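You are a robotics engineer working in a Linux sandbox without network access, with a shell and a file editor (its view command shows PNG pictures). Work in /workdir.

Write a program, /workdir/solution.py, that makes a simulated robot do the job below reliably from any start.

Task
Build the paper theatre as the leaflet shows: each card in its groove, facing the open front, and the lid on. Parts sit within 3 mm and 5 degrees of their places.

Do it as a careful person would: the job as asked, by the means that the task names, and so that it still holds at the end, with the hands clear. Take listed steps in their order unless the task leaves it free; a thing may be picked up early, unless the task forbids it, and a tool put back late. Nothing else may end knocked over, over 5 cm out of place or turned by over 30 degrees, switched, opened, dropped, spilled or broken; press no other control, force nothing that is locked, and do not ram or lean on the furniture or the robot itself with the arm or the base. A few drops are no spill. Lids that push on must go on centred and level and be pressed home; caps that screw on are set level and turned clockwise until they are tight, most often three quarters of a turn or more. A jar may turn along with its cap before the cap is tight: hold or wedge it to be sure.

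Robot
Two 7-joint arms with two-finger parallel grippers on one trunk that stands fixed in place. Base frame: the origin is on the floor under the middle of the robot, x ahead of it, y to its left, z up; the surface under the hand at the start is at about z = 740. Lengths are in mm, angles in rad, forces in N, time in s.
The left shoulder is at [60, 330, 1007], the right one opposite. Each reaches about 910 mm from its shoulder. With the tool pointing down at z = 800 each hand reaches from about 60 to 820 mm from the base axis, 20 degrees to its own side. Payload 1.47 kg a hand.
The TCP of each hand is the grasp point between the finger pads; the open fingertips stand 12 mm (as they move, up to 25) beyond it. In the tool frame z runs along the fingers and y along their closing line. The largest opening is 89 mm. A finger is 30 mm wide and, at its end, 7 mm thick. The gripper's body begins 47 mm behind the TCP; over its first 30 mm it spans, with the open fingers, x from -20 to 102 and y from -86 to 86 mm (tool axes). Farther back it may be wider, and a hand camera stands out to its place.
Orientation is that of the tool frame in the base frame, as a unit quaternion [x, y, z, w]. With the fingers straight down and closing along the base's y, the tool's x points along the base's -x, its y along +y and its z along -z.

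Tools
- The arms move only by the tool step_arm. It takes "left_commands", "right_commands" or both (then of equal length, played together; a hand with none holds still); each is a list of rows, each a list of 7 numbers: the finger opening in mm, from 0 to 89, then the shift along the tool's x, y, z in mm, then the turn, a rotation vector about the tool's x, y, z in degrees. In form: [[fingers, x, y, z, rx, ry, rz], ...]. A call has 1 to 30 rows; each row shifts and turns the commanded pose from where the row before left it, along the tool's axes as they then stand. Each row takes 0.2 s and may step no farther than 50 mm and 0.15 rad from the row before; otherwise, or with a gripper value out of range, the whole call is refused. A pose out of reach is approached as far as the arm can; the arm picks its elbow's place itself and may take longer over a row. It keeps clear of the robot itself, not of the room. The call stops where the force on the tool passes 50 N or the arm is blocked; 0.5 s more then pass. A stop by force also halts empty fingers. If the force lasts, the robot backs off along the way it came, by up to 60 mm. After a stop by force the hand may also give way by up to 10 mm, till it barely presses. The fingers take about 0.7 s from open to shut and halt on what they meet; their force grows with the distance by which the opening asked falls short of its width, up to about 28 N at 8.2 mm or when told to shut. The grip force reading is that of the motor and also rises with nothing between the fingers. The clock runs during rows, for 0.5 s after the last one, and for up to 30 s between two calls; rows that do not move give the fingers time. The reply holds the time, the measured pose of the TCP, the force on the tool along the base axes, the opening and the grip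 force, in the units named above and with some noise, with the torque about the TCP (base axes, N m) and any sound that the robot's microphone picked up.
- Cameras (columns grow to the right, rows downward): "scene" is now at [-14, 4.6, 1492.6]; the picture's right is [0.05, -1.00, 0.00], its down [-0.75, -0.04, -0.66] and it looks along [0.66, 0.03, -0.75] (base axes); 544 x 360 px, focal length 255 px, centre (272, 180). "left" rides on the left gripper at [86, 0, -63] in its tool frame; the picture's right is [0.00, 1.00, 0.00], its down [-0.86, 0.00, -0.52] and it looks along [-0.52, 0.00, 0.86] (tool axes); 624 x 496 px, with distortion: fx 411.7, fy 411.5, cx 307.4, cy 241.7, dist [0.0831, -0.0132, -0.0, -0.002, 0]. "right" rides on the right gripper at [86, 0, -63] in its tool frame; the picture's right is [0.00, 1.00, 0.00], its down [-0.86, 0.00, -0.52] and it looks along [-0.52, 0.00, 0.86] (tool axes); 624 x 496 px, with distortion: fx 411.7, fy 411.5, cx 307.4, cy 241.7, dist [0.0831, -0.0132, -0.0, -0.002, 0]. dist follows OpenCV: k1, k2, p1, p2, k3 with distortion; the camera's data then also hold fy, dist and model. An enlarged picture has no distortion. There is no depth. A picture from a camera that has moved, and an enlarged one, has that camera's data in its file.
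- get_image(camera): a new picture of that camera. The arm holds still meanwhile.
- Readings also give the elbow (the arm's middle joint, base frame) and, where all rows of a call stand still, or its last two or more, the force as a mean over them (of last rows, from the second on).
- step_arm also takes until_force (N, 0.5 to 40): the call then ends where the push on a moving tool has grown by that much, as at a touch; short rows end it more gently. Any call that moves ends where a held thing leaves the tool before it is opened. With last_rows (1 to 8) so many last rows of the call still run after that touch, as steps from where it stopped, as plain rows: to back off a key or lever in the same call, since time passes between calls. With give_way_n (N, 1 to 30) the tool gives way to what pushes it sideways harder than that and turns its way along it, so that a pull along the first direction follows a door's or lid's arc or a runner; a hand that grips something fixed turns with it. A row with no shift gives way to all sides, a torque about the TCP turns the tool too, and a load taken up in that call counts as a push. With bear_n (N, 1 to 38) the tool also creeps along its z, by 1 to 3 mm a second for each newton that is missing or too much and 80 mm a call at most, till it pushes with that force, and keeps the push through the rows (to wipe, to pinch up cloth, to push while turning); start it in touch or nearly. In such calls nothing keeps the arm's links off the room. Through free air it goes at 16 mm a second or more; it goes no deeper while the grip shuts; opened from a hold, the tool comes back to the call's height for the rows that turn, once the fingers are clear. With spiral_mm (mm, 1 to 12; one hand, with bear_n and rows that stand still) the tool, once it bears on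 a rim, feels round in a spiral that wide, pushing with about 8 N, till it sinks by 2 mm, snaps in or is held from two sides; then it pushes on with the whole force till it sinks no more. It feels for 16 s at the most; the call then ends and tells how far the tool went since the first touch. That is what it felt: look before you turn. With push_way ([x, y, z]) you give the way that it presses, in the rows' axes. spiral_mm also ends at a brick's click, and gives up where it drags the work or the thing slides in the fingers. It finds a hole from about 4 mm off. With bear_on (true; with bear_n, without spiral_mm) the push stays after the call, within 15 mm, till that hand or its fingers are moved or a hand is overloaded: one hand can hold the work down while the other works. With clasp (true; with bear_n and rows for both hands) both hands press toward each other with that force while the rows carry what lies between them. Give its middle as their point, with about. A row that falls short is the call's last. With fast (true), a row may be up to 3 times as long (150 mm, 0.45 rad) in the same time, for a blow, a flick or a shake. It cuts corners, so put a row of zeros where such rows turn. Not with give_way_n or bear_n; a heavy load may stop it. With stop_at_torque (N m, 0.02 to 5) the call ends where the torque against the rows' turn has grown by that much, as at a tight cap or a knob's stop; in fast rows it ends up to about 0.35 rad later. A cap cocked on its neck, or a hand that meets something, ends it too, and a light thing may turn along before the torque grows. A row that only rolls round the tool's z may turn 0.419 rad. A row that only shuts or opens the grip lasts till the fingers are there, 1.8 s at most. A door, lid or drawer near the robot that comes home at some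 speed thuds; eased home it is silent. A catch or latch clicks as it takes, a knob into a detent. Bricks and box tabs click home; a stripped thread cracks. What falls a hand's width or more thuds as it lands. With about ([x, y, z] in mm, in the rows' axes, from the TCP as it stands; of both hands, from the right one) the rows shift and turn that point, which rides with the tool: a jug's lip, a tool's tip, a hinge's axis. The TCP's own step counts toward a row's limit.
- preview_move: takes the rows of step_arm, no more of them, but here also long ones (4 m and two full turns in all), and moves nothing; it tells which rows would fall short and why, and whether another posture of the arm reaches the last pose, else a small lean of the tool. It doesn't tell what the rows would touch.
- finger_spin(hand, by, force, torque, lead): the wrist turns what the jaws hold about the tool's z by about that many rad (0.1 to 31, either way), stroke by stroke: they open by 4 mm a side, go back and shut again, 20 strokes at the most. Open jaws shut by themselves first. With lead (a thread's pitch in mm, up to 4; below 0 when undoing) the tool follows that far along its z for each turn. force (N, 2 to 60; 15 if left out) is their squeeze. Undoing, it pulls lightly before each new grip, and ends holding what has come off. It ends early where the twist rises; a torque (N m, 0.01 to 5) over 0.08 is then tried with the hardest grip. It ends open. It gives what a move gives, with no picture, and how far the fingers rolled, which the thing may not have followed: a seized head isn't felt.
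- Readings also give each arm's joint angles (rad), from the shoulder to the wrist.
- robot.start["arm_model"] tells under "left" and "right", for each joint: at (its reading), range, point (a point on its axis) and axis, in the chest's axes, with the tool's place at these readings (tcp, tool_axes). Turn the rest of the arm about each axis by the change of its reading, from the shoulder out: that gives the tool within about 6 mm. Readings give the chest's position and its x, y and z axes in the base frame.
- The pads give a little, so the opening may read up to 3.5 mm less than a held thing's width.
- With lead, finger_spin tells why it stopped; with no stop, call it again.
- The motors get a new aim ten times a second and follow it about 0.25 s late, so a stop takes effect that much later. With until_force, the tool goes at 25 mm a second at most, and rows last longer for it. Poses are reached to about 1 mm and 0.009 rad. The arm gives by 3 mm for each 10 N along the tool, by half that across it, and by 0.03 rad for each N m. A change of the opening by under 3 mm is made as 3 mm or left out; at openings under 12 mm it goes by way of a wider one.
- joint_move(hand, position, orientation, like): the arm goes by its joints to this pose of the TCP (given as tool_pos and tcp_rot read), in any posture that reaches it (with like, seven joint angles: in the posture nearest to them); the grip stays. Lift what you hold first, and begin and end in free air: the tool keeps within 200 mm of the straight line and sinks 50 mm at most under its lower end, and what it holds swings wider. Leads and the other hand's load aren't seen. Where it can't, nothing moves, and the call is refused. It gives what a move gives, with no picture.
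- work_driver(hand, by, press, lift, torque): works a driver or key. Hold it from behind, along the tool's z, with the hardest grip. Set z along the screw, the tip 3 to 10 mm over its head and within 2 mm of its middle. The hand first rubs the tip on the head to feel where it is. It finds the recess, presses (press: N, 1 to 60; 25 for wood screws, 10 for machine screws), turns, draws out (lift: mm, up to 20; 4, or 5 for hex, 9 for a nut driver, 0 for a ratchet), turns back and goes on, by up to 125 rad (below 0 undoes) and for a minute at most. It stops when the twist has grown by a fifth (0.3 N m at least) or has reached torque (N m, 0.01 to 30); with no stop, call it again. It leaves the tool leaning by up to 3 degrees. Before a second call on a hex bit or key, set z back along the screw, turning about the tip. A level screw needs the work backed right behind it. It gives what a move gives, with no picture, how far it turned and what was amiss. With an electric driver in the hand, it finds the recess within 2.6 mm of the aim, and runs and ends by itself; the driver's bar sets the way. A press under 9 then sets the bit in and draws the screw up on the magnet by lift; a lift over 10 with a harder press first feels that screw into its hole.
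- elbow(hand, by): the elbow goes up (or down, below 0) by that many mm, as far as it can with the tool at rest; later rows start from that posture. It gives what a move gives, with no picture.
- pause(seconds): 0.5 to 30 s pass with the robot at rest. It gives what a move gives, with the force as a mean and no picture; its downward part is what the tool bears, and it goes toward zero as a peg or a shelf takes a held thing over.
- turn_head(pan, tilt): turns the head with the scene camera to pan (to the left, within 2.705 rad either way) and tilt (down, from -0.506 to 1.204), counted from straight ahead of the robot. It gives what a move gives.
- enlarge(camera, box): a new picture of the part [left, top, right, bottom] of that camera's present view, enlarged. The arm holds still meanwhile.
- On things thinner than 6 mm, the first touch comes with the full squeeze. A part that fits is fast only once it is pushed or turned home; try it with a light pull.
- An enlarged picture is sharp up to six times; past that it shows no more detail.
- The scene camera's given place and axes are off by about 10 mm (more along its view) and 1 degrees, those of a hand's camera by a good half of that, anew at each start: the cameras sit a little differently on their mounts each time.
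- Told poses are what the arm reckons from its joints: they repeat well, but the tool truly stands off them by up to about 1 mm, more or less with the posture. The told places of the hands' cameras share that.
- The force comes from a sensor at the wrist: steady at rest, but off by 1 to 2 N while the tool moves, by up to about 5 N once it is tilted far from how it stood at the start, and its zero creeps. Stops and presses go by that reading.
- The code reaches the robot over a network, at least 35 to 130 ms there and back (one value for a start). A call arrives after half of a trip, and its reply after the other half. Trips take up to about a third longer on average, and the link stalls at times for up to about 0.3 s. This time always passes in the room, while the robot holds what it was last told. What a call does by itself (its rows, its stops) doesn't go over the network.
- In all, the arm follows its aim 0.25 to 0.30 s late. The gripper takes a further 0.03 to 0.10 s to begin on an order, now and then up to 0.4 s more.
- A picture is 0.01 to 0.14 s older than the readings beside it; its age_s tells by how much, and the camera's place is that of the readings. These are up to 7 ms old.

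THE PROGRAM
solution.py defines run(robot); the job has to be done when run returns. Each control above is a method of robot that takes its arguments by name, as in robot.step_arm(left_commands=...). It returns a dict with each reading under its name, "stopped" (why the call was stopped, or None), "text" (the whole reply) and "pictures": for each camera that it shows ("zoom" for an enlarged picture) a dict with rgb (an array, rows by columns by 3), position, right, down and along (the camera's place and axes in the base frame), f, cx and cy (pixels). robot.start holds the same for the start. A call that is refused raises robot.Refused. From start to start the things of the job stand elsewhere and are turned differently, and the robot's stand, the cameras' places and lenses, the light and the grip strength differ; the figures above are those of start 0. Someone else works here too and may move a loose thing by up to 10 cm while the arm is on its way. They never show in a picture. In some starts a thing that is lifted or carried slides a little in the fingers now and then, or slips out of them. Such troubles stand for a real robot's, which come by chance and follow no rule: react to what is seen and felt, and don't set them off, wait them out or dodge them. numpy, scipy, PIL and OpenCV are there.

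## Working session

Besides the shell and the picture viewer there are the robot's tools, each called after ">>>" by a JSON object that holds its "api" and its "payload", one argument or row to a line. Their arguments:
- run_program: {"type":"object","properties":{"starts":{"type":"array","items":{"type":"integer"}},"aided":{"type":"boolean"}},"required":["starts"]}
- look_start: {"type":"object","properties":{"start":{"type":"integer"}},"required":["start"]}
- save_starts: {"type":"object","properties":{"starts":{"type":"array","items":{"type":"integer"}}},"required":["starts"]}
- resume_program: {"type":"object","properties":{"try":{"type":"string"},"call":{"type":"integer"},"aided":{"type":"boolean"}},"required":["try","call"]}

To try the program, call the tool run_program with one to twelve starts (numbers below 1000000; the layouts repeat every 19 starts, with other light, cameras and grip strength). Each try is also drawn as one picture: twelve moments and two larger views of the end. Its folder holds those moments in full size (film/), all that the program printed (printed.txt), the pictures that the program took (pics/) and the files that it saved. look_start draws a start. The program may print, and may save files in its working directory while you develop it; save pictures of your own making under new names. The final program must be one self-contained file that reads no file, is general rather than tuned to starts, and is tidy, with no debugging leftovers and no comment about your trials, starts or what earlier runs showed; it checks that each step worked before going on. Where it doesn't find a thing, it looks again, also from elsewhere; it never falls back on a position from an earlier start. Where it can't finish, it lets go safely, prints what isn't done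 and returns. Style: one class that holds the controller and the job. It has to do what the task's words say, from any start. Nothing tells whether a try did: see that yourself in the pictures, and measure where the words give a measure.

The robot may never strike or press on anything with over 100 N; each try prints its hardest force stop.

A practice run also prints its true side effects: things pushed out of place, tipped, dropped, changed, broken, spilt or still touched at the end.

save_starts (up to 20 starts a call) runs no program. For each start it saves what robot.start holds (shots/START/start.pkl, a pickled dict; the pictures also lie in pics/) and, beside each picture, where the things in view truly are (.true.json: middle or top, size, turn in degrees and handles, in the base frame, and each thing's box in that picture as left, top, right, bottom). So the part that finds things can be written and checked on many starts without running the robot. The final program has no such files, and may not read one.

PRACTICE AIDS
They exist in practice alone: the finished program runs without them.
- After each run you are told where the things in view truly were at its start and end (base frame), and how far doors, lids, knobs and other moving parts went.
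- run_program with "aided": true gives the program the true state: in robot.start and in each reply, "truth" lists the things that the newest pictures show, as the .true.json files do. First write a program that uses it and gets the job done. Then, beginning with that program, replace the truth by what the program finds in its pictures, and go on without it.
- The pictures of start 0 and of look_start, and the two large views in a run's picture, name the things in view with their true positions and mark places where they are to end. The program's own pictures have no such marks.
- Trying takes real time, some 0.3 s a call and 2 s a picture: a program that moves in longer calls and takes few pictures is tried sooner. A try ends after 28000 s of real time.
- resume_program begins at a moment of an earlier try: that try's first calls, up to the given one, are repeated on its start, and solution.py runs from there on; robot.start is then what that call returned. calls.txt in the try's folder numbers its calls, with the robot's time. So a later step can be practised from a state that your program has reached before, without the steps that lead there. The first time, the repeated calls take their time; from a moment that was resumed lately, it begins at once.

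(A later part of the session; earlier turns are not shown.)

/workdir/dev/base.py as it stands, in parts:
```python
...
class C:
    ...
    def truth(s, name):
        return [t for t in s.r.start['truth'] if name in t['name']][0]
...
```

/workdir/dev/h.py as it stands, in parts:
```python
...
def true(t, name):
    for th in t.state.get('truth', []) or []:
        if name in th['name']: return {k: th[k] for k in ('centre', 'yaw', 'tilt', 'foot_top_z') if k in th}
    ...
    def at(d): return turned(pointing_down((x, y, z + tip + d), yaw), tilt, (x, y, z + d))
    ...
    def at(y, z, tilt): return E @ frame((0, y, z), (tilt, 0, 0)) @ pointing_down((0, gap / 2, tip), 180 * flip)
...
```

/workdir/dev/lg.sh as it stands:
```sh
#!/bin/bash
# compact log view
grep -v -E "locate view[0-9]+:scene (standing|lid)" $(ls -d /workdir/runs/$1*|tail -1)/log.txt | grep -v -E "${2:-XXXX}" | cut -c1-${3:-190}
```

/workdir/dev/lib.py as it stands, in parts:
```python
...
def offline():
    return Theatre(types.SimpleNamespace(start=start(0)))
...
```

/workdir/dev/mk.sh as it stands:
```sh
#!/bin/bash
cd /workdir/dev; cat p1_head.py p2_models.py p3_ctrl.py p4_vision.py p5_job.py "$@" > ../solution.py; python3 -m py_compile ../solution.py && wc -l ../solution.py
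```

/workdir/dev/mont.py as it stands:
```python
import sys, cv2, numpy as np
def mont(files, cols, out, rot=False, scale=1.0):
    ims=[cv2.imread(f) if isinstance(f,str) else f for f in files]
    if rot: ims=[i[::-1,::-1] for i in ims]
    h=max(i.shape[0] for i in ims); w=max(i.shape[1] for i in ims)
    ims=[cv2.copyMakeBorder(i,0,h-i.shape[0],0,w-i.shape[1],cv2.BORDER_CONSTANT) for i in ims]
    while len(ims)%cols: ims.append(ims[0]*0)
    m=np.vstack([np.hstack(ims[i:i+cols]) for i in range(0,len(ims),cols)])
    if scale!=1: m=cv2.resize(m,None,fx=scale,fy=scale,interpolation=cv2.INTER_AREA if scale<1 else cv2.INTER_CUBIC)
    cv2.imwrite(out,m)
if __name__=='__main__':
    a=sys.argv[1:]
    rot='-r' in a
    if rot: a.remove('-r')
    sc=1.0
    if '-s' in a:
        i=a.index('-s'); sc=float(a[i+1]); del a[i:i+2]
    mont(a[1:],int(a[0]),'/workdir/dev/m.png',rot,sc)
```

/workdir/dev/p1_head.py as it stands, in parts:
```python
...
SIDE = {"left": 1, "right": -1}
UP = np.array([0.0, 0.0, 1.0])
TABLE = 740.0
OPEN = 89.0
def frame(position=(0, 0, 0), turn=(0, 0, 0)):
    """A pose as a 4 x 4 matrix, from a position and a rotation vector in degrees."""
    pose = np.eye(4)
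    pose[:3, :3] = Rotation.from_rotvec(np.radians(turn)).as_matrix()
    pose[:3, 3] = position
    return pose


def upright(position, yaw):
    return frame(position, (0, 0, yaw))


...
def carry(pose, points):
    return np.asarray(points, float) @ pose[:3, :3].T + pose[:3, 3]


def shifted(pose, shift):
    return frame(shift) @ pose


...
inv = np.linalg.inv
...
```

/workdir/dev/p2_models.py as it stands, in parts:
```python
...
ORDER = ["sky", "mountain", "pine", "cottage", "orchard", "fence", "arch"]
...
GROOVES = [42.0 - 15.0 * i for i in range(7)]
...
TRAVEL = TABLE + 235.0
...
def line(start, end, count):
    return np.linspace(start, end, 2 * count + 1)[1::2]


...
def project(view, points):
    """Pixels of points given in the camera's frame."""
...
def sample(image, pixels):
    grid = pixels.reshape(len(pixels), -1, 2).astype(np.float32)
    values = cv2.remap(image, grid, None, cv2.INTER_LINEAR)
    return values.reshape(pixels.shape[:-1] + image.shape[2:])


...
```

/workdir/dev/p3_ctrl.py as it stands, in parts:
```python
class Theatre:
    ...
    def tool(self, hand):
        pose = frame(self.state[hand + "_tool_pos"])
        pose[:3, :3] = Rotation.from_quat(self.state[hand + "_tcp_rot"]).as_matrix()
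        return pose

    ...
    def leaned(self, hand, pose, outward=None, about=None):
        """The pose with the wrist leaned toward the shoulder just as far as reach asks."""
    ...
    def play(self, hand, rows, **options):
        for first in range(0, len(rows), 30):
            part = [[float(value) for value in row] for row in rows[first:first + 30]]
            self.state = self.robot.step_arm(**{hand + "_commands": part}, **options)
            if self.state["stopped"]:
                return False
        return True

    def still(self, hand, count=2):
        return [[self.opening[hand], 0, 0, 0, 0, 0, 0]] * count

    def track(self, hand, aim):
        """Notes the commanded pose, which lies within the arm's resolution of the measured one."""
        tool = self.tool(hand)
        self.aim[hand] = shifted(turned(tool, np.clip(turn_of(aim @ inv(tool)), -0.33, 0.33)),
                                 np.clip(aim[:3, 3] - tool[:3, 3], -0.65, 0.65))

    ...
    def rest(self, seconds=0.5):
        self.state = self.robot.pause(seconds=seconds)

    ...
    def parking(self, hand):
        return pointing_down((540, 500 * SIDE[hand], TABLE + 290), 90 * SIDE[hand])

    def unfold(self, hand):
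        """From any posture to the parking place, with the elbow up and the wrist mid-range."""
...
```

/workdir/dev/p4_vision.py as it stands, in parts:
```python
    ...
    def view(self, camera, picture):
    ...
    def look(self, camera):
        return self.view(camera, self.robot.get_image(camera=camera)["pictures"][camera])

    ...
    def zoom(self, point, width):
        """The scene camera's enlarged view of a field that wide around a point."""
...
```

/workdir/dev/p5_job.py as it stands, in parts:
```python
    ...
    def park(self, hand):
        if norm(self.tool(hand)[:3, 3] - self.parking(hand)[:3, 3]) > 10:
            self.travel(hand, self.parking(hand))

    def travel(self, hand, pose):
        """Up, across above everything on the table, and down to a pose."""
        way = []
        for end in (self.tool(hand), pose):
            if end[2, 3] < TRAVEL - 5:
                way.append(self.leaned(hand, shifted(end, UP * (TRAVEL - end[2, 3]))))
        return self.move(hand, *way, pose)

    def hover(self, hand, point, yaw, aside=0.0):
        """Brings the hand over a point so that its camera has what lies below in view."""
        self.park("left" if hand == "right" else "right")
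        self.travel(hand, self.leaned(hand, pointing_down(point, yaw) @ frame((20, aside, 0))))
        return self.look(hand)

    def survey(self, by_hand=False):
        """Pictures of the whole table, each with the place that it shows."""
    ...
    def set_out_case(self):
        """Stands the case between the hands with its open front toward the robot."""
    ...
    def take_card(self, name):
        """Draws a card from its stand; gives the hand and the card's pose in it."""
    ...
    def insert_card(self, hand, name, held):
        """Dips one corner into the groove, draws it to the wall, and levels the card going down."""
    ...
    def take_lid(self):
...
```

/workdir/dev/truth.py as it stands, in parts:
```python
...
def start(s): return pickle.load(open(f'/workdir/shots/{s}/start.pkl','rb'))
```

>>> {"api": "resume_program", "payload": {
  "try": "015_start101",
  "call": 157,
  "aided": true
}}

```text
start 101: the program ran to its end; ended at 469 s after 74 calls; force stops 0; side effects: none; picture: runs/024_start101/film.png
truly, at the start (base frame, mm): theatre case middle [608.0, 122.0, 791.0], turned 88.0 degrees; sky card middle [705.0, -291.0, 791.0], turned -90.0 degrees; mountain card middle [563.0, 312.0, 791.0], turned -90.0 degrees; pine card middle [642.0, 453.0, 791.0], turned -90.0 degrees; cottage card middle [610.0, -296.0, 791.0], turned -90.0 degrees; orchard card middle [487.0, 452.0, 791.0], turned -90.0 degrees; fence card middle [656.0, -156.0, 791.0], turned -90.0 degrees; arch card middle [721.0, 313.0, 791.0], turned -90.0 degrees; theatre lid middle [512.0, -166.0, 763.0], turned -90.0 degrees; paper theatre parts board middle [592.0, -221.0, 749.0], turned -90.0 degrees; paper theatre parts board middle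 [604.0, 382.0, 749.0], turned -90.0 degrees
truly, at the end (base frame, mm): theatre case middle [450.0, 31.0, 791.0], turned -90.0 degrees; sky card middle [283.0, -421.0, 741.0], turned -90.0 degrees; mountain card middle [299.0, 600.0, 741.0], turned -69.0 degrees; pine card middle [378.0, 281.0, 741.0], turned -90.0 degrees; cottage card middle [377.0, -250.0, 741.0], turned -90.0 degrees; orchard card middle [281.0, 151.0, 741.0], turned -89.0 degrees; fence card middle [281.0, -100.0, 741.0], turned -90.0 degrees; arch card middle [647.0, 24.0, 741.0], turned -90.0 degrees; theatre lid middle [511.0, -166.0, 763.0], turned -90.0 degrees; paper theatre parts board middle [604.0, 382.0, 749.0], turned -90.0 degrees; paper theatre parts board middle [591.0, -221.0, 749.0], turned -90.0 degrees
```

```bash
cd /workdir/dev; ./lg.sh 024 STOP 260
```

```text
389.5 #10 down -0.06 [-1.40 -0.60 6.30]
394.9 #11 pushed [-0.20 -3.20 7.00] <0.16 -0.40 -0.25 -0.08 -0.19 -0.16>
396.8 #13 <282.00 621.00 740.00 0.00 0.00 90.00> {centre:[283.00 622.00 741.00] yaw:-90.00 tilt:90 foot_top_z:[740.00 742.00]}
407.3 #17 down -0.34 [-1.20 -1.20 5.80]
412.1 #18 pushed [-2.20 -2.50 5.60] <-0.45 1.01 0.86 0.32 -0.04 -0.35>
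414.0 #20 <408.22 689.95 740.00 0.00 0.00 147.30> {centre:[406.00 617.00 741.00] yaw:-59.00 tilt:90 foot_top_z:[740.00 742.00]}
423.5 #24 down -0.94 [0.80 0.50 4.20]
428.3 #25 pushed [4.20 0.90 7.20] <3.14 -0.20 0.95 0.57 0.06 0.24>
430.2 #27 <282.00 621.00 740.00 0.00 0.00 90.00> {centre:[310.00 575.00 741.00] yaw:-74.00 tilt:90 foot_top_z:[740.00 742.00]}
440.3 #31 down -1.04 [-1.30 0.10 6.30]
444.0 #32 pushed [-2.60 0.50 6.50] <1.56 0.91 0.49 -0.54 0.61 0.54>
445.8 #34 <368.78 578.59 740.00 0.00 0.00 37.91> {centre:[348.00 556.00 741.00] yaw:-95.00 tilt:90 foot_top_z:[740.00 742.00]}
454.7 #38 down 0.26 [-1.10 -1.10 5.90]
458.9 #39 pushed [-0.30 -0.70 7.00] <-1.36 -0.70 0.79 0.23 0.06 -0.23>
460.7 #41 <282.00 621.00 740.00 0.00 0.00 90.00> {centre:[299.00 600.00 741.00] yaw:-69.00 tilt:90 foot_top_z:[740.00 742.00]}
464.9 #43 170 580 0 0 90 35 every row is in reach
464.9 #44 170 580 0 0 -90 13 left hand would fall short: row 13 (row 13: the arm would meet the robot's body; short by 131.0 mm and 0.0 rad; another posture of the arm reaches the last pose)
464.9 #45 170 580 0 30 90 39 left hand would fall short: row 24, 25, 26, 27, 28, 29 (row 24: joint 4 at its end (1 is at the shoulder); short by 9.0 mm and 0.087 rad; another posture of the arm reaches the last pose)
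464.9 #46 170 580 0 30 -90 16 left hand would fall short: row 10, 11, 12, 13, 14, 15, 16 (row 10: joint 4 at its end (1 is at the shoulder); short by 26.0 mm and 0.105 rad; no clear posture reaches the last pose from here; it does with the tool turned by [-0.0
464.9 #47 170 580 20 0 90 33 every row is in reach
464.9 #48 170 580 20 0 -90 10 left hand would fall short: row 10 (row 10: the arm would meet the robot's body; short by 11.0 mm and 0.0 rad; another posture of the arm reaches the last pose)
464.9 #49 170 580 20 30 90 36 left hand would fall short: row 26, 27, 28, 30 (row 26: joint 2, 4 at its end (1 is at the shoulder); short by 9.0 mm and 0.087 rad; another posture of the arm reaches the last pose)
464.9 #50 170 580 20 30 -90 14 left hand would fall short: row 10, 11, 12, 13, 14 (row 10: joint 2, 4 at its end (1 is at the shoulder); short by 21.0 mm and 0.07 rad; another posture of the arm reaches the last pose)
464.9 #51 170 650 0 0 90 35 every row is in reach
464.9 #52 170 650 0 0 -90 13 left hand would fall short: row 13 (row 13: the arm would meet the robot's body; short by 120.0 mm and 0.0 rad; another posture of the arm reaches the last pose)
464.9 #53 170 650 0 30 90 39 left hand would fall short: row 26, 27, 28, 29, 30 (row 26: the arm would meet the robot's body; short by 5.0 mm and 0.052 rad; another posture of the arm reaches the last pose)
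464.9 #54 170 650 0 30 -90 16 left hand would fall short: row 16 (row 16: the arm would meet the robot's body; short by 117.0 mm and 0.0 rad; another posture of the arm reaches the last pose)
464.9 #55 170 650 20 0 90 33 every row is in reach
464.9 #56 170 650 20 0 -90 10 every row is in reach
464.9 #57 170 650 20 30 90 36 every row is in reach
464.9 #58 170 650 20 30 -90 14 left hand would fall short: row 14 (row 14: the arm would meet the robot's body; short by 12.0 mm and 0.0 rad; another posture of the arm reaches the last pose)
464.9 #59 300 580 0 0 90 35 every row is in reach
464.9 #60 300 580 0 0 -90 13 left hand would fall short: row 13 (row 13: the arm would meet the robot's body; short by 121.0 mm and 0.0 rad; another posture of the arm reaches the last pose)
464.9 #61 300 580 0 30 90 39 every row is in reach
464.9 #62 300 580 0 30 -90 16 left hand would fall short: row 16 (row 16: the arm would meet the robot's body; short by 117.0 mm and 0.0 rad; no clear posture reaches the last pose from here; it does with the tool turned by [0.0, 0.0, -0.262] rad about the bas
464.9 #63 300 580 20 0 90 33 every row is in reach
464.9 #64 300 580 20 0 -90 10 every row is in reach
464.9 #65 300 580 20 30 90 36 every row is in reach
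464.9 #66 300 580 20 30 -90 14 left hand would fall short: row 14 (row 14: the arm would meet the robot's body; short by 25.0 mm and 0.0 rad; another posture of the arm reaches the last pose)
464.9 #67 300 650 0 0 90 35 every row is in reach
464.9 #68 300 650 0 0 -90 13 left hand would fall short: row 13 (row 13: the arm would meet the robot's body; short by 120.0 mm and 0.0 rad; another posture of the arm reaches the last pose)
464.9 #69 300 650 0 30 90 39 every row is in reach
464.9 #70 300 650 0 30 -90 16 left hand would fall short: row 16 (row 16: the arm would meet the robot's body; short by 92.0 mm and 0.0 rad; another posture of the arm reaches the last pose)
464.9 #71 300 650 20 0 90 33 every row is in reach
464.9 #72 300 650 20 0 -90 10 every row is in reach
464.9 #73 300 650 20 30 90 36 every row is in reach
464.9 #74 300 650 20 30 -90 14 every row is in reach
464.9 #74 [stopped text every row is in reach truth pictures]
real 75
```

```bash
cd /workdir/dev; cat > lay2.py <<'E'
from lib import *
ims=[]
for s in range(19):
    tr=truth(s); sc=0.17
    H,W=int(1100*sc),int(2100*sc)
    t=offline(); st=start(s); t.state=st; v=t.view('scene',st['pictures']['scene'])
    g=np.stack(np.meshgrid(1100-np.arange(H)/sc,1200-np.arange(W)/sc,[740.],indexing='ij'),-1)[:,:,0]
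    im=sample(v['image'],project(v,carry(inv(v['told']),g)))[:,:,::-1].astype(np.uint8).copy()
    for y in (700,800,900,-500,-600): cv2.line(im,(int((1200-y)*sc),0),(int((1200-y)*sc),H),(0,0,255),1)
    cv2.putText(im,str(s),(5,20),0,0.7,(0,255,0),2)
    ims.append(im)
    for b,names in (('boardL',['mountain','pine','orchard','arch']),('boardR',['sky','cottage','fence'])):
        if b in tr:
            B=upright(tr[b]['centre'],tr[b]['yaw']); print(s,b,tr[b]['centre'][:2],tr[b]['yaw'],[np.round(carry(inv(B),tr[n]['centre'])[:2]).tolist() for n in names if n in tr],end=' ')
    print()
mont(ims,4,'m.png')
E
python3 lay2.py | tr -d '[],' | sed 's/\.0//g'
```

```text
0 boardL 657 315 -97 70 -42 -70 39 -70 -116 70 116 0 boardR 609 -253 -97 70 114 75 19 -65 64 
1 boardL 611 358 -84 70 -43 -69 38 -71 -116 71 116 
2 boardL 642 468 -83 70 -42 -70 39 -71 -116 71 116 2 boardR 624 -117 -81 71 113 75 19 -65 65 
3 boardL 618 366 -88 71 -41 -70 38 -69 -117 70 117 3 boardR 565 -188 -92 70 114 74 19 -65 64 
4 boardL 616 380 -92 70 -43 -70 39 -71 -116 71 116 4 boardR 589 -201 -97 70 113 74 18 -65 64 
5 boardR 703 -222 -83 69 114 75 20 -66 63 
6 boardL 604 382 -90 70 -41 -71 38 -70 -117 69 117 
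7 boardL 658 376 -91 70 -42 -70 39 -70 -116 70 116 
8 boardR 596 -213 -97 71 113 75 18 -64 65 
9 boardL 589 344 -80 70 -41 -69 39 -69 -116 70 118 9 boardR 571 -217 -68 70 113 75 18 -65 64 
10 boardL 646 331 -88 70 -41 -70 38 -70 -117 70 117 
11 boardL 596 353 -85 70 -41 -70 39 -70 -116 70 116 
12 boardR 593 -121 -89 70 114 74 19 -65 63 
13 boardL 660 329 -91 70 -41 -71 39 -70 -116 70 117 13 boardR 649 -264 -97 70 113 74 18 -65 64 
14 boardR 669 -300 -84 70 113 74 18 -66 64 
15 boardL 649 300 -85 70 -41 -70 38 -70 -116 70 116 15 boardR 609 -282 -78 69 114 76 19 -65 63 
16 boardL 608 380 -91 70 -41 -71 39 -70 -116 69 117 16 boardR 607 -187 -92 70 115 75 20 -65 64 
17 boardL 603 374 -88 70 -41 -70 39 -71 -116 71 117 17 boardR 597 -187 -92 69 113 74 19 -65 63 
18 boardL 618 340 -90 70 -41 -70 39 -70 -116 70 117 18 boardR 593 -237 -104 70 113 75 19 -65 64 
```

View /workdir/dev/m.png

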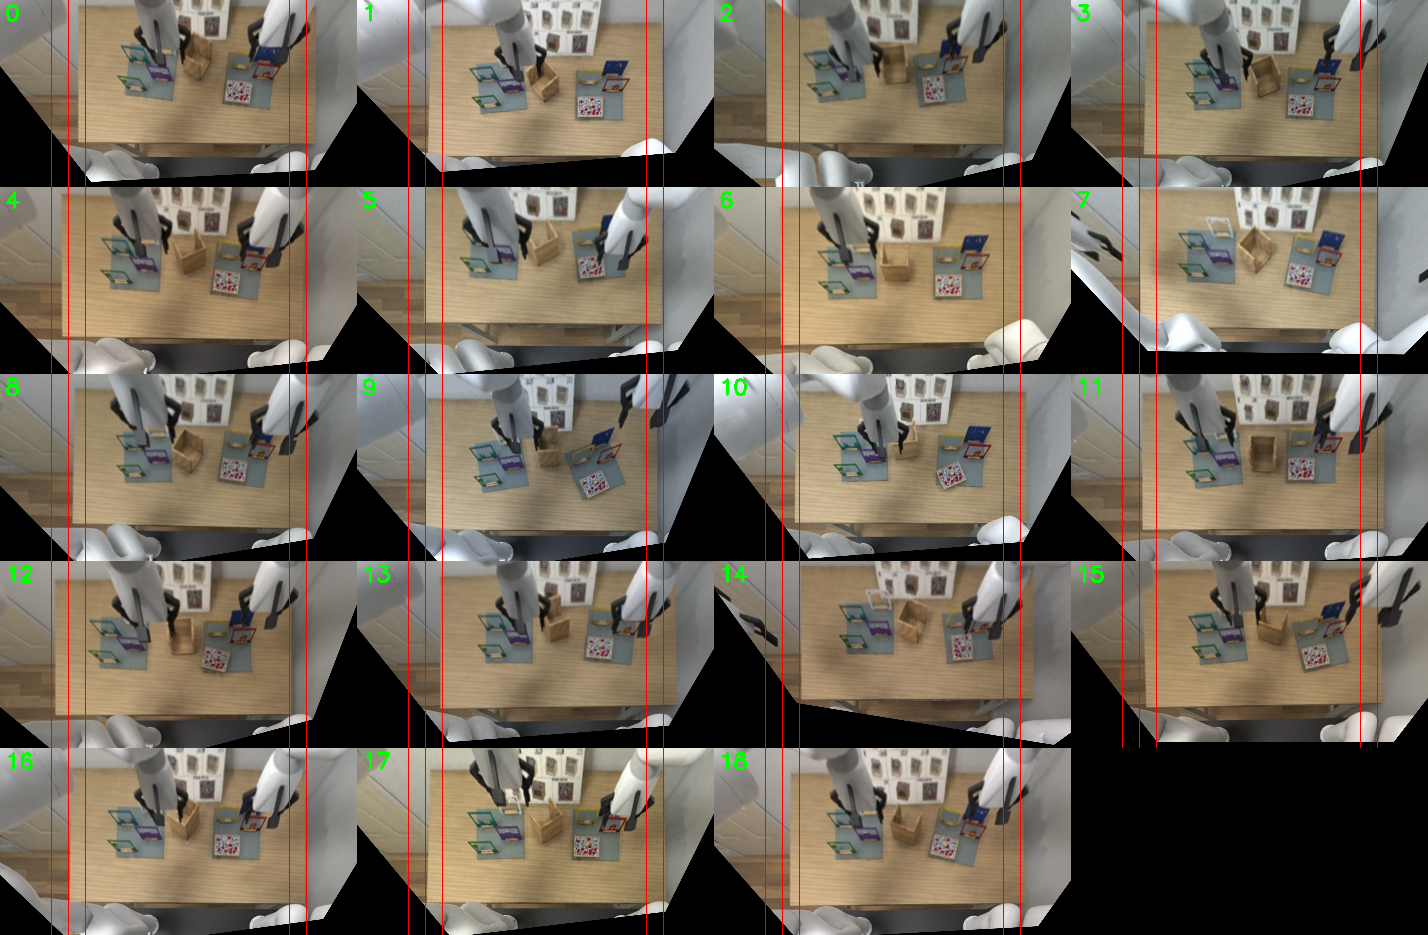

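```bash
cd /workdir/dev; python3 - <<'E'
s=open('p3_ctrl.py').read()
print('unfold' in s)
s=open('p5_job.py').read()
s=s.replace("""            self.travel(hand, self.parking(hand))

""","""            self.travel(hand, self.parking(hand))
        if np.abs(np.array(self.state[hand + "_joint angles"])[[0, 2, 4]]).max() > 1.0:
            self.unfold(hand)

""")
open('p5_job.py','w').write(s)
E
cat > x8.py <<'E'

def _run(robot):
    t = Theatre(robot); rng = np.random.default_rng(int(abs(robot.start['left_tool_pos'][0]) * 10))
    for hand in SIDE: t.unfold(hand)
    t.state = robot.turn_head(pan=0.1, tilt=0.85); t.overview = t.look('scene')
    t.survey(); t.set_out_case(); t.survey()
    def record(hand, name, when, at):
        t.rest(1.0); t.opening[hand] = OPEN; t.track(hand, t.tool(hand))
        a = t.hover(hand, (*at[:2], TABLE + 290), 180); th = true(t, name)
        c = th['centre'] if th else at
        b = [t.hover(hand, (c[0], c[1], TABLE + 250), y) for y in (110, 250)]
        th = true(t, name) or th
        t.park(hand); z = t.zoom((at[0], at[1], TABLE + 40), 640)
        t.note('DROP', name, when, at, th or true(t, name), a, *b, z, t.place['case'])
    for name in ORDER + ['lid']:
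        try:
            hand, held = t.take_lid() if name == 'lid' else t.take_card(name)
            if name != 'lid' and rng.random() < 0.3:
                t.insert_card(hand, name, held); t.park(hand); continue
            if name == 'lid': goal = frame((2, 2, 148), (-3, 3, 0))
            else: goal = frame((1.5 + rng.normal() * 0.8, GROOVES[ORDER.index(name)] + rng.normal(), 178), (0, 4, 0))
            pose = t.place['case'] @ goal @ inv(held)
            way = [t.leaned(hand, shifted(e, UP * (TRAVEL - e[2, 3]))) for e in (t.tool(hand), pose) if e[2, 3] < TRAVEL - 5]
            rows = t.rows(hand, way + [pose], 40); n = len(rows); rows += t.still(hand, 4); rows = [list(r) for r in rows]
            k = int(rng.integers(0, n + 3))
            for r in rows[k:]: r[0] = 45.0 if name == 'lid' else 14.0
            t.opening[hand] = rows[-1][0]
            t.play(hand, rows[:k + 3])
            record(hand, name, f'{k}/{n}', t.tool(hand)[:3, 3])
        except RuntimeError as e:
            t.note('ERR', name, e)
            if 'slipped' in str(e): record(hand, name, 'real', t.tool(hand)[:3, 3])
            else:
                for hand in SIDE:
                    t.opening[hand] = 40.0; t.track(hand, t.tool(hand)); t.park(hand)
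E
./mk.sh debug.py h.py x8.py
```

```text
True
1066 ../solution.py
```

>>> {"api": "run_program", "payload": {
  "starts": [110,111,112,113,114,115,116,117],
  "aided": true
}}

```text
start 110: the program ran to its end; ended at 434 s after 233 calls; force stops 0; side effects: none; picture: runs/025_start110/film.png
truly, at the start (base frame, mm): theatre case middle [666.0, 2.0, 791.0], turned 69.0 degrees; sky card middle [735.0, -326.0, 791.0], turned -78.0 degrees; mountain card middle [614.0, 227.0, 791.0], turned -85.0 degrees; pine card middle [681.0, 373.0, 791.0], turned -85.0 degrees; cottage card middle [643.0, -352.0, 791.0], turned -78.0 degrees; orchard card middle [527.0, 360.0, 791.0], turned -85.0 degrees; fence card middle [657.0, -205.0, 791.0], turned -78.0 degrees; arch card middle [771.0, 240.0, 791.0], turned -85.0 degrees; theatre lid middle [519.0, -246.0, 763.0], turned -78.0 degrees; paper theatre parts board middle [609.0, -282.0, 749.0], turned -78.0 degrees; paper theatre parts board middle [649.0, 300.0, 749.0], turned -85.0 degrees
truly, at the end (base frame, mm): theatre case middle [439.0, 21.0, 791.0], turned -94.0 degrees; sky card middle [371.0, 21.0, 752.0], turned 7.0 degrees; mountain card middle [466.0, 19.0, 797.0], turned -95.0 degrees; pine card middle [631.0, 368.0, 753.0], turned -85.0 degrees; cottage card middle [521.0, -155.0, 759.0], turned -97.0 degrees; orchard card middle [421.0, 22.0, 802.0], turned -94.0 degrees; fence card middle [295.0, 30.0, 746.0], turned -92.0 degrees; arch card middle [391.0, 25.0, 799.0], turned -94.0 degrees; theatre lid middle [513.0, -231.0, 763.0], turned -76.0 degrees; paper theatre parts board middle [649.0, 300.0, 749.0], turned -85.0 degrees; paper theatre parts board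 middle [608.0, -283.0, 749.0], turned -78.0 degrees

start 111: the program ran to its end; ended at 382 s after 204 calls; force stops 0; side effects: none; picture: runs/025_start111/film.png
truly, at the start (base frame, mm): theatre case middle [649.0, 115.0, 791.0], turned 148.0 degrees; sky card middle [719.0, -261.0, 791.0], turned -92.0 degrees; mountain card middle [566.0, 311.0, 791.0], turned -91.0 degrees; pine card middle [648.0, 450.0, 791.0], turned -91.0 degrees; cottage card middle [624.0, -263.0, 791.0], turned -92.0 degrees; orchard card middle [493.0, 452.0, 791.0], turned -91.0 degrees; fence card middle [673.0, -124.0, 791.0], turned -92.0 degrees; arch card middle [724.0, 309.0, 791.0], turned -91.0 degrees; theatre lid middle [529.0, -130.0, 763.0], turned -92.0 degrees; paper theatre parts board middle [607.0, -187.0, 749.0], turned -92.0 degrees; paper theatre parts board middle [608.0, 380.0, 749.0], turned -91.0 degrees
truly, at the end (base frame, mm): theatre case middle [449.0, 36.0, 791.0], turned -95.0 degrees; sky card middle [491.0, 33.0, 797.0], turned -95.0 degrees; mountain card middle [385.0, -8.0, 798.0], turned 19.0 degrees; pine card middle [649.0, 448.0, 791.0], turned -91.0 degrees; cottage card middle [536.0, -166.0, 759.0], turned -95.0 degrees; orchard card middle [418.0, 279.0, 744.0], turned -90.0 degrees; fence card middle [332.0, 120.0, 742.0], turned -103.0 degrees; arch card middle [306.0, 61.0, 741.0], turned -108.0 degrees; theatre lid middle [529.0, -130.0, 763.0], turned -93.0 degrees; paper theatre parts board middle [608.0, 380.0, 749.0], turned -91.0 degrees; paper theatre parts board middle [607.0, -187.0, 749.0], turned -92.0 degrees

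start 112: the program ran to its end; ended at 487 s after 268 calls; force stops 0; side effects: none; picture: runs/025_start112/film.png
truly, at the start (base frame, mm): theatre case middle [626.0, 99.0, 791.0], turned 125.0 degrees; sky card middle [708.0, -260.0, 791.0], turned -92.0 degrees; mountain card middle [564.0, 303.0, 791.0], turned -88.0 degrees; pine card middle [640.0, 445.0, 791.0], turned -88.0 degrees; cottage card middle [613.0, -262.0, 791.0], turned -92.0 degrees; orchard card middle [485.0, 441.0, 791.0], turned -88.0 degrees; fence card middle [662.0, -124.0, 791.0], turned -92.0 degrees; arch card middle [722.0, 307.0, 791.0], turned -88.0 degrees; theatre lid middle [518.0, -130.0, 763.0], turned -92.0 degrees
truly, at the end (base frame, mm): theatre case middle [441.0, 50.0, 791.0], turned -90.0 degrees; sky card middle [607.0, -150.0, 747.0], turned -92.0 degrees; mountain card middle [514.0, 302.0, 753.0], turned -88.0 degrees; pine card middle [453.0, 50.0, 802.0], turned -90.0 degrees; cottage card middle [584.0, -262.0, 755.0], turned -118.0 degrees; orchard card middle [400.0, 58.0, 846.0], turned -64.0 degrees; fence card middle [383.0, 59.0, 853.0], turned -65.0 degrees; arch card middle [443.0, 56.0, 849.0], turned -93.0 degrees; theatre lid middle [448.0, -60.0, 812.0], turned -81.0 degrees; paper theatre parts board middle [603.0, 374.0, 749.0], turned -88.0 degrees; paper theatre parts board middle [597.0, -187.0, 749.0], turned -92.0 degrees

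start 113: the program ran to its end; ended at 362 s after 181 calls; force stops 0; side effects: none; picture: runs/025_start113/film.png
truly, at the start (base frame, mm): theatre case middle [621.0, 55.0, 791.0], turned 66.0 degrees; sky card middle [686.0, -332.0, 791.0], turned -104.0 degrees; mountain card middle [577.0, 270.0, 791.0], turned -90.0 degrees; pine card middle [657.0, 410.0, 791.0], turned -90.0 degrees; cottage card middle [593.0, -314.0, 791.0], turned -104.0 degrees; orchard card middle [502.0, 410.0, 791.0], turned -90.0 degrees; fence card middle [671.0, -189.0, 791.0], turned -104.0 degrees; arch card middle [735.0, 270.0, 791.0], turned -90.0 degrees; theatre lid middle [529.0, -164.0, 763.0], turned -104.0 degrees; paper theatre parts board middle [593.0, -237.0, 749.0], turned -104.0 degrees
truly, at the end (base frame, mm): theatre case middle [450.0, 28.0, 791.0], turned -90.0 degrees; sky card middle [606.0, -239.0, 760.0], turned -94.0 degrees; mountain card middle [557.0, 176.0, 745.0], turned 14.0 degrees; pine card middle [488.0, 167.0, 746.0], turned -89.0 degrees; cottage card middle [472.0, -159.0, 759.0], turned -112.0 degrees; orchard card middle [343.0, 238.0, 741.0], turned 135.0 degrees; fence card middle [417.0, 28.0, 797.0], turned -90.0 degrees; arch card middle [776.0, 269.0, 773.0], turned -94.0 degrees; theatre lid middle [530.0, -163.0, 766.0], turned -103.0 degrees; paper theatre parts board middle [618.0, 340.0, 749.0], turned -90.0 degrees; paper theatre parts board middle [591.0, -236.0, 749.0], turned -104.0 degrees

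start 114: the program ran to its end; ended at 414 s after 220 calls; force stops 0; side effects: none; picture: runs/025_start114/film.png
truly, at the start (base frame, mm): theatre case middle [691.0, 49.0, 791.0], turned -29.0 degrees; sky card middle [714.0, -336.0, 791.0], turned -97.0 degrees; mountain card middle [607.0, 250.0, 791.0], turned -97.0 degrees; pine card middle [704.0, 379.0, 791.0], turned -97.0 degrees; cottage card middle [619.0, -330.0, 791.0], turned -97.0 degrees; orchard card middle [550.0, 398.0, 791.0], turned -97.0 degrees; fence card middle [680.0, -196.0, 791.0], turned -97.0 degrees; arch card middle [764.0, 231.0, 791.0], turned -97.0 degrees; theatre lid middle [536.0, -189.0, 763.0], turned -97.0 degrees; paper theatre parts board middle [657.0, 315.0, 749.0], turned -97.0 degrees
truly, at the end (base frame, mm): theatre case middle [449.0, 29.0, 791.0], turned -90.0 degrees; sky card middle [492.0, 29.0, 797.0], turned -90.0 degrees; mountain card middle [476.0, 29.0, 808.0], turned -90.0 degrees; pine card middle [462.0, 29.0, 808.0], turned -90.0 degrees; cottage card middle [411.0, 36.0, 844.0], turned -48.0 degrees; orchard card middle [505.0, 403.0, 751.0], turned -97.0 degrees; fence card middle [388.0, 29.0, 847.0], turned -89.0 degrees; arch card middle [396.0, 49.0, 848.0], turned -84.0 degrees; theatre lid middle [452.0, 29.0, 863.0], turned -85.0 degrees; paper theatre parts board middle [657.0, 315.0, 749.0], turned -97.0 degrees; paper theatre parts board middle [609.0, -253.0, 749.0], turned -97.0 degrees

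start 115: the program ran to its end; ended at 406 s after 267 calls; force stops 0; side effects: none; picture: runs/025_start115/film.png
truly, at the start (base frame, mm): theatre case middle [598.0, 101.0, 791.0], turned -139.0 degrees; sky card middle [670.0, -292.0, 791.0], turned -90.0 degrees; mountain card middle [576.0, 284.0, 791.0], turned -84.0 degrees; pine card middle [642.0, 431.0, 791.0], turned -84.0 degrees; cottage card middle [575.0, -296.0, 791.0], turned -90.0 degrees; orchard card middle [488.0, 416.0, 791.0], turned -84.0 degrees; fence card middle [621.0, -157.0, 791.0], turned -90.0 degrees; arch card middle [734.0, 300.0, 791.0], turned -84.0 degrees; theatre lid middle [478.0, -165.0, 763.0], turned -90.0 degrees; paper theatre parts board middle [557.0, -221.0, 749.0], turned -90.0 degrees
truly, at the end (base frame, mm): theatre case middle [436.0, 39.0, 791.0], turned -81.0 degrees; sky card middle [624.0, -291.0, 759.0], turned -90.0 degrees; mountain card middle [391.0, 35.0, 844.0], turned -35.0 degrees; pine card middle [397.0, 39.0, 845.0], turned -104.0 degrees; cottage card middle [395.0, 39.0, 847.0], turned -99.0 degrees; orchard card middle [505.0, 234.0, 747.0], turned 6.0 degrees; fence card middle [353.0, 25.0, 848.0], turned -81.0 degrees; arch card middle [440.0, 42.0, 848.0], turned -81.0 degrees; theatre lid middle [467.0, -253.0, 763.0], turned -90.0 degrees; paper theatre parts board middle [611.0, 358.0, 749.0], turned -84.0 degrees; paper theatre parts board middle [557.0, -221.0, 749.0], turned -90.0 degrees

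start 116: the program ran to its end; ended at 422 s after 226 calls; force stops 0; side effects: none; picture: runs/025_start116/film.png
truly, at the start (base frame, mm): theatre case middle [648.0, 136.0, 791.0], turned -84.0 degrees; sky card middle [747.0, -169.0, 791.0], turned -81.0 degrees; mountain card middle [609.0, 393.0, 791.0], turned -83.0 degrees; pine card middle [672.0, 542.0, 791.0], turned -83.0 degrees; cottage card middle [654.0, -188.0, 791.0], turned -81.0 degrees; orchard card middle [519.0, 523.0, 791.0], turned -83.0 degrees; fence card middle [678.0, -43.0, 791.0], turned -81.0 degrees; arch card middle [766.0, 412.0, 791.0], turned -83.0 degrees; theatre lid middle [550.0, -83.0, 763.0], turned -173.0 degrees; paper theatre parts board middle [624.0, -117.0, 749.0], turned -81.0 degrees; paper theatre parts board middle [642.0, 467.0, 749.0], turned -83.0 degrees
truly, at the end (base frame, mm): theatre case middle [393.0, 73.0, 791.0], turned -94.0 degrees; mountain card middle [371.0, 37.0, 793.0], turned -4.0 degrees; cottage card middle [439.0, 65.0, 858.0], turned -90.0 degrees; orchard card middle [397.0, 292.0, 741.0], turned -89.0 degrees; fence card middle [679.0, -41.0, 791.0], turned -81.0 degrees; arch card middle [716.0, 406.0, 753.0], turned -83.0 degrees; theatre lid middle [357.0, 82.0, 883.0], turned -93.0 degrees; paper theatre parts board middle [642.0, 467.0, 749.0], turned -83.0 degrees

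start 117: the program ran to its end; ended at 382 s after 183 calls; force stops 0; side effects: none; picture: runs/025_start117/film.png
truly, at the start (base frame, mm): theatre case middle [615.0, 78.0, 791.0], turned -67.0 degrees; sky card middle [676.0, -262.0, 791.0], turned -92.0 degrees; mountain card middle [579.0, 294.0, 791.0], turned -88.0 degrees; pine card middle [654.0, 437.0, 791.0], turned -88.0 degrees; cottage card middle [581.0, -263.0, 791.0], turned -92.0 degrees; orchard card middle [499.0, 431.0, 791.0], turned -88.0 degrees; fence card middle [631.0, -125.0, 791.0], turned -92.0 degrees; arch card middle [737.0, 300.0, 791.0], turned -88.0 degrees; theatre lid middle [487.0, -129.0, 763.0], turned -92.0 degrees; paper theatre parts board middle [565.0, -188.0, 749.0], turned -92.0 degrees; paper theatre parts board middle [618.0, 366.0, 749.0], turned -88.0 degrees
truly, at the end (base frame, mm): theatre case middle [449.0, 69.0, 791.0], turned -90.0 degrees; sky card middle [577.0, -140.0, 747.0], turned -92.0 degrees; mountain card middle [406.0, 61.0, 753.0], turned -1.0 degrees; pine card middle [462.0, 70.0, 799.0], turned -90.0 degrees; cottage card middle [446.0, 69.0, 799.0], turned -90.0 degrees; orchard card middle [432.0, 70.0, 799.0], turned -90.0 degrees; fence card middle [532.0, -83.0, 764.0], turned -96.0 degrees; arch card middle [402.0, 70.0, 799.0], turned -90.0 degrees; theatre lid middle [488.0, -129.0, 764.0], turned -89.0 degrees; paper theatre parts board middle [618.0, 366.0, 749.0], turned -88.0 degrees; paper theatre parts board middle [565.0, -188.0, 749.0], turned -92.0 degrees
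```

```bash
cd /workdir/dev; grep -hE "DROP|ERR|Error|left the tool|real" ../runs/025*/log.txt | sed -E 's/view[0-9]+:[a-z]+ ?//g; s/\.00//g; s/<.*//; s/foot_top_z//; s/centre://' | cut -c1-130
```

```text
143.6 #67 DROP sky 16/15 [491.90 22.90 967.70] {[491 27 859] yaw:-90 tilt:31 :[790 928]} 
235.7 #132 ERR mountain the mountain card would not go into its groove
270.0 #149 DROP pine 2/15 [636.60 308 975.40] {[631 368 753] yaw:-85 tilt:98 :[746 760]} 
299.4 #165 DROP cottage 6/15 [528.50 -149.90 974.30] {[533 -168 759] yaw:-105 tilt:90 :[758 760]} 
367.3 #200 DROP fence 12/13 [406.60 17.60 967.70] {[295 30 745] yaw:-92 tilt:84 :[740 751]} 
433.4 #233 DROP lid 5/14 [486.20 -133.50 975.40] {[513 -231 763] yaw:-76 tilt:0 :[746 780]} 
real 383
185.8 #85 DROP mountain 13/12 [477.10 35.40 968.30] {[476 35 874] yaw:-90 tilt:13 :[817 931]} 
217.7 #101 DROP pine 1/16 [630 414 975.40] {[649 448 791] yaw:-91 tilt:0 :[746 836]} 
247.3 #117 DROP cottage 5/13 [524.20 -97.60 974.90] {[537 -168 759] yaw:-95 tilt:90 :[758 760]} 
279.6 #133 DROP orchard 7/15 [452.80 186.30 975] {[418 279 744] yaw:-90 tilt:94 :[740 748]} 
308.4 #169 ERR fence the fence could not be lined up with the case
350.7 #188 DROP arch 16/15 [401.30 36.40 968.70] {[306 61 741] yaw:-108 tilt:90 :[740 742]} 
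381.4 #204 DROP lid 3/12 [513.20 -98.50 974.60] {[529 -130 763] yaw:-93 tilt:0 :[746 780]} 
real 329
225.9 #105 DROP sky 6/14 [573.70 -75.80 975.50] {[623 -148 791] yaw:-92 tilt:9 :[746 835]} 
256.2 #121 DROP mountain 0/11 [561.30 303 974.10] {[514 302 753] yaw:-88 tilt:98 :[746 760]} 
317.2 #154 DROP cottage 3/13 [552.50 -159.70 974.90] {[565 -253 762] yaw:-95 tilt:95 :[746 778]} 
350.8 #170 DROP orchard 16/14 [423.50 47.60 967.90] {[424 49 860] yaw:-90 tilt:29 :[792 929]} 
384.4 #186 DROP fence 14/12 [407.70 45.50 968.90] {[409 49 870] yaw:-94 tilt:31 :[801 940]} 
447.4 #249 ERR arch the arch card would not go into its groove
487.4 #268 DROP lid 8/12 [444.50 47.10 945.60] {[448 -60 812] yaw:-81 tilt:49 :[743 881]} 
real 425
136.8 #66 DROP sky 5/15 [596.30 -171.70 975.10] {[625 -246 788] yaw:-101 tilt:22 :[746 830]} 
168.9 #82 DROP mountain 8/11 [476.50 21.90 967.50] {[557 176 745] yaw:14 tilt:86 :[740 750]} 
200.6 #98 DROP pine 9/15 [496.40 91.60 973.70] {[487 167 746] yaw:-89 tilt:91 :[740 752]} 
229.9 #114 DROP cottage 7/14 [488.90 -78.60 974.30] {[463 -158 759] yaw:-108 tilt:90 :[758 760]} 
265.0 #132 DROP orchard 11/14 [432.20 21.30 968.50] {[343 238 741] yaw:135 tilt:90 :[740 742]} 
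330.1 #165 DROP arch 1/15 [708.10 247.50 975.20] {[776 269 773] yaw:-94 tilt:71 :[758 788]} 
361.8 #181 DROP lid 3/13 [515.70 -133 974.80] {[530 -163 766] yaw:-103 tilt:3 :[746 787]} 
real 295
247.1 #118 DROP cottage 13/14 [444.90 25.30 967.30] {[438 27 860] yaw:-80 tilt:34 :[795 924]} 
278.4 #134 DROP orchard 1/14 [536.30 361.30 974.50] {[505 403 751] yaw:-97 tilt:102 :[740 761]} 
338.1 #185 ERR fence the fence card would not go into its groove
376.7 #202 DROP arch 13/15 [403.50 24.10 968] {[397 49 855] yaw:-85 tilt:75 :[841 869]} 
414.3 #220 DROP lid 12/13 [453.80 25.70 914.90] {[452 29 863] yaw:-85 tilt:3 :[842 884]} 
real 360
146.2 #67 DROP sky 1/14 [651.80 -259.30 975.60] {[624 -291 759] yaw:-90 tilt:90 :[758 760]} 
179.7 #83 DROP mountain 10/11 [476.10 25.90 967.70] {[471 34 856] yaw:-78 tilt:40 :[789 924]} 
208.7 #113 ERR pine the pine could not be lined up with the case
245.8 #130 DROP cottage 14/13 [446.10 25 967] {[446 32 887] yaw:-89 tilt:5 :[842 932]} 
278.4 #146 DROP orchard 10/14 [433.40 25.80 975.40] {[505 234 747] yaw:6 tilt:90 :[746 748]} 
348.1 #221 ERR fence the fence card would not go into its groove
383.8 #260 ERR arch the arch could not be lined up with the case
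402.2 #266 ERR lid the lid was missed
real 413
151.3 #67 DROP sky 15/14 [441.90 74.10 967.90] {[442 80 797] yaw:-90 tilt:0 :[752 842]} 
184.4 #83 DROP mountain 13/14 [427.80 74.70 968.10] {[422 79 859] yaw:-82 tilt:34 :[793 925]} 
258.9 #149 ERR pine the pine card would not go into its groove
295.6 #166 DROP cottage 11/14 [389.60 69.90 968.80] {[439 64 858] yaw:-91 tilt:40 :[785 931]} 
327.4 #182 DROP orchard 9/16 [410.60 183.90 975.20] {[397 292 741] yaw:-89 tilt:90 :[740 742]} 
358.5 #198 DROP fence 0/13 [676.60 -42.10 976.30] {[679 -41 791] yaw:-81 tilt:0 :[746 836]} 
389.4 #214 DROP arch 0/18 [763.80 411.80 972.70] {[716 406 753] yaw:-83 tilt:98 :[746 760]} 
413.5 #223 ERR lid the right arm fell short of its aim
real 367
148.5 #68 DROP sky 6/14 [564.70 -65.90 975.30] {[568 -140 755] yaw:-92 tilt:80 :[746 764]} 
182.0 #84 DROP mountain 10/11 [474.40 64 968.50] {[473 64 874] yaw:-89 tilt:12 :[819 930]} 
216.5 #100 DROP pine 16/15 [458.50 65 969.20] {[462 71 799] yaw:-90 tilt:0 :[754 844]} 
316.2 #150 DROP fence 5/12 [497.90 -7.40 975] {[543 -43 753] yaw:-110 tilt:90 :[740 766]} 
381.9 #183 DROP lid 4/12 [473.80 -50.10 974.70] {[488 -129 764] yaw:-89 tilt:1 :[746 782]} 
real 330
```

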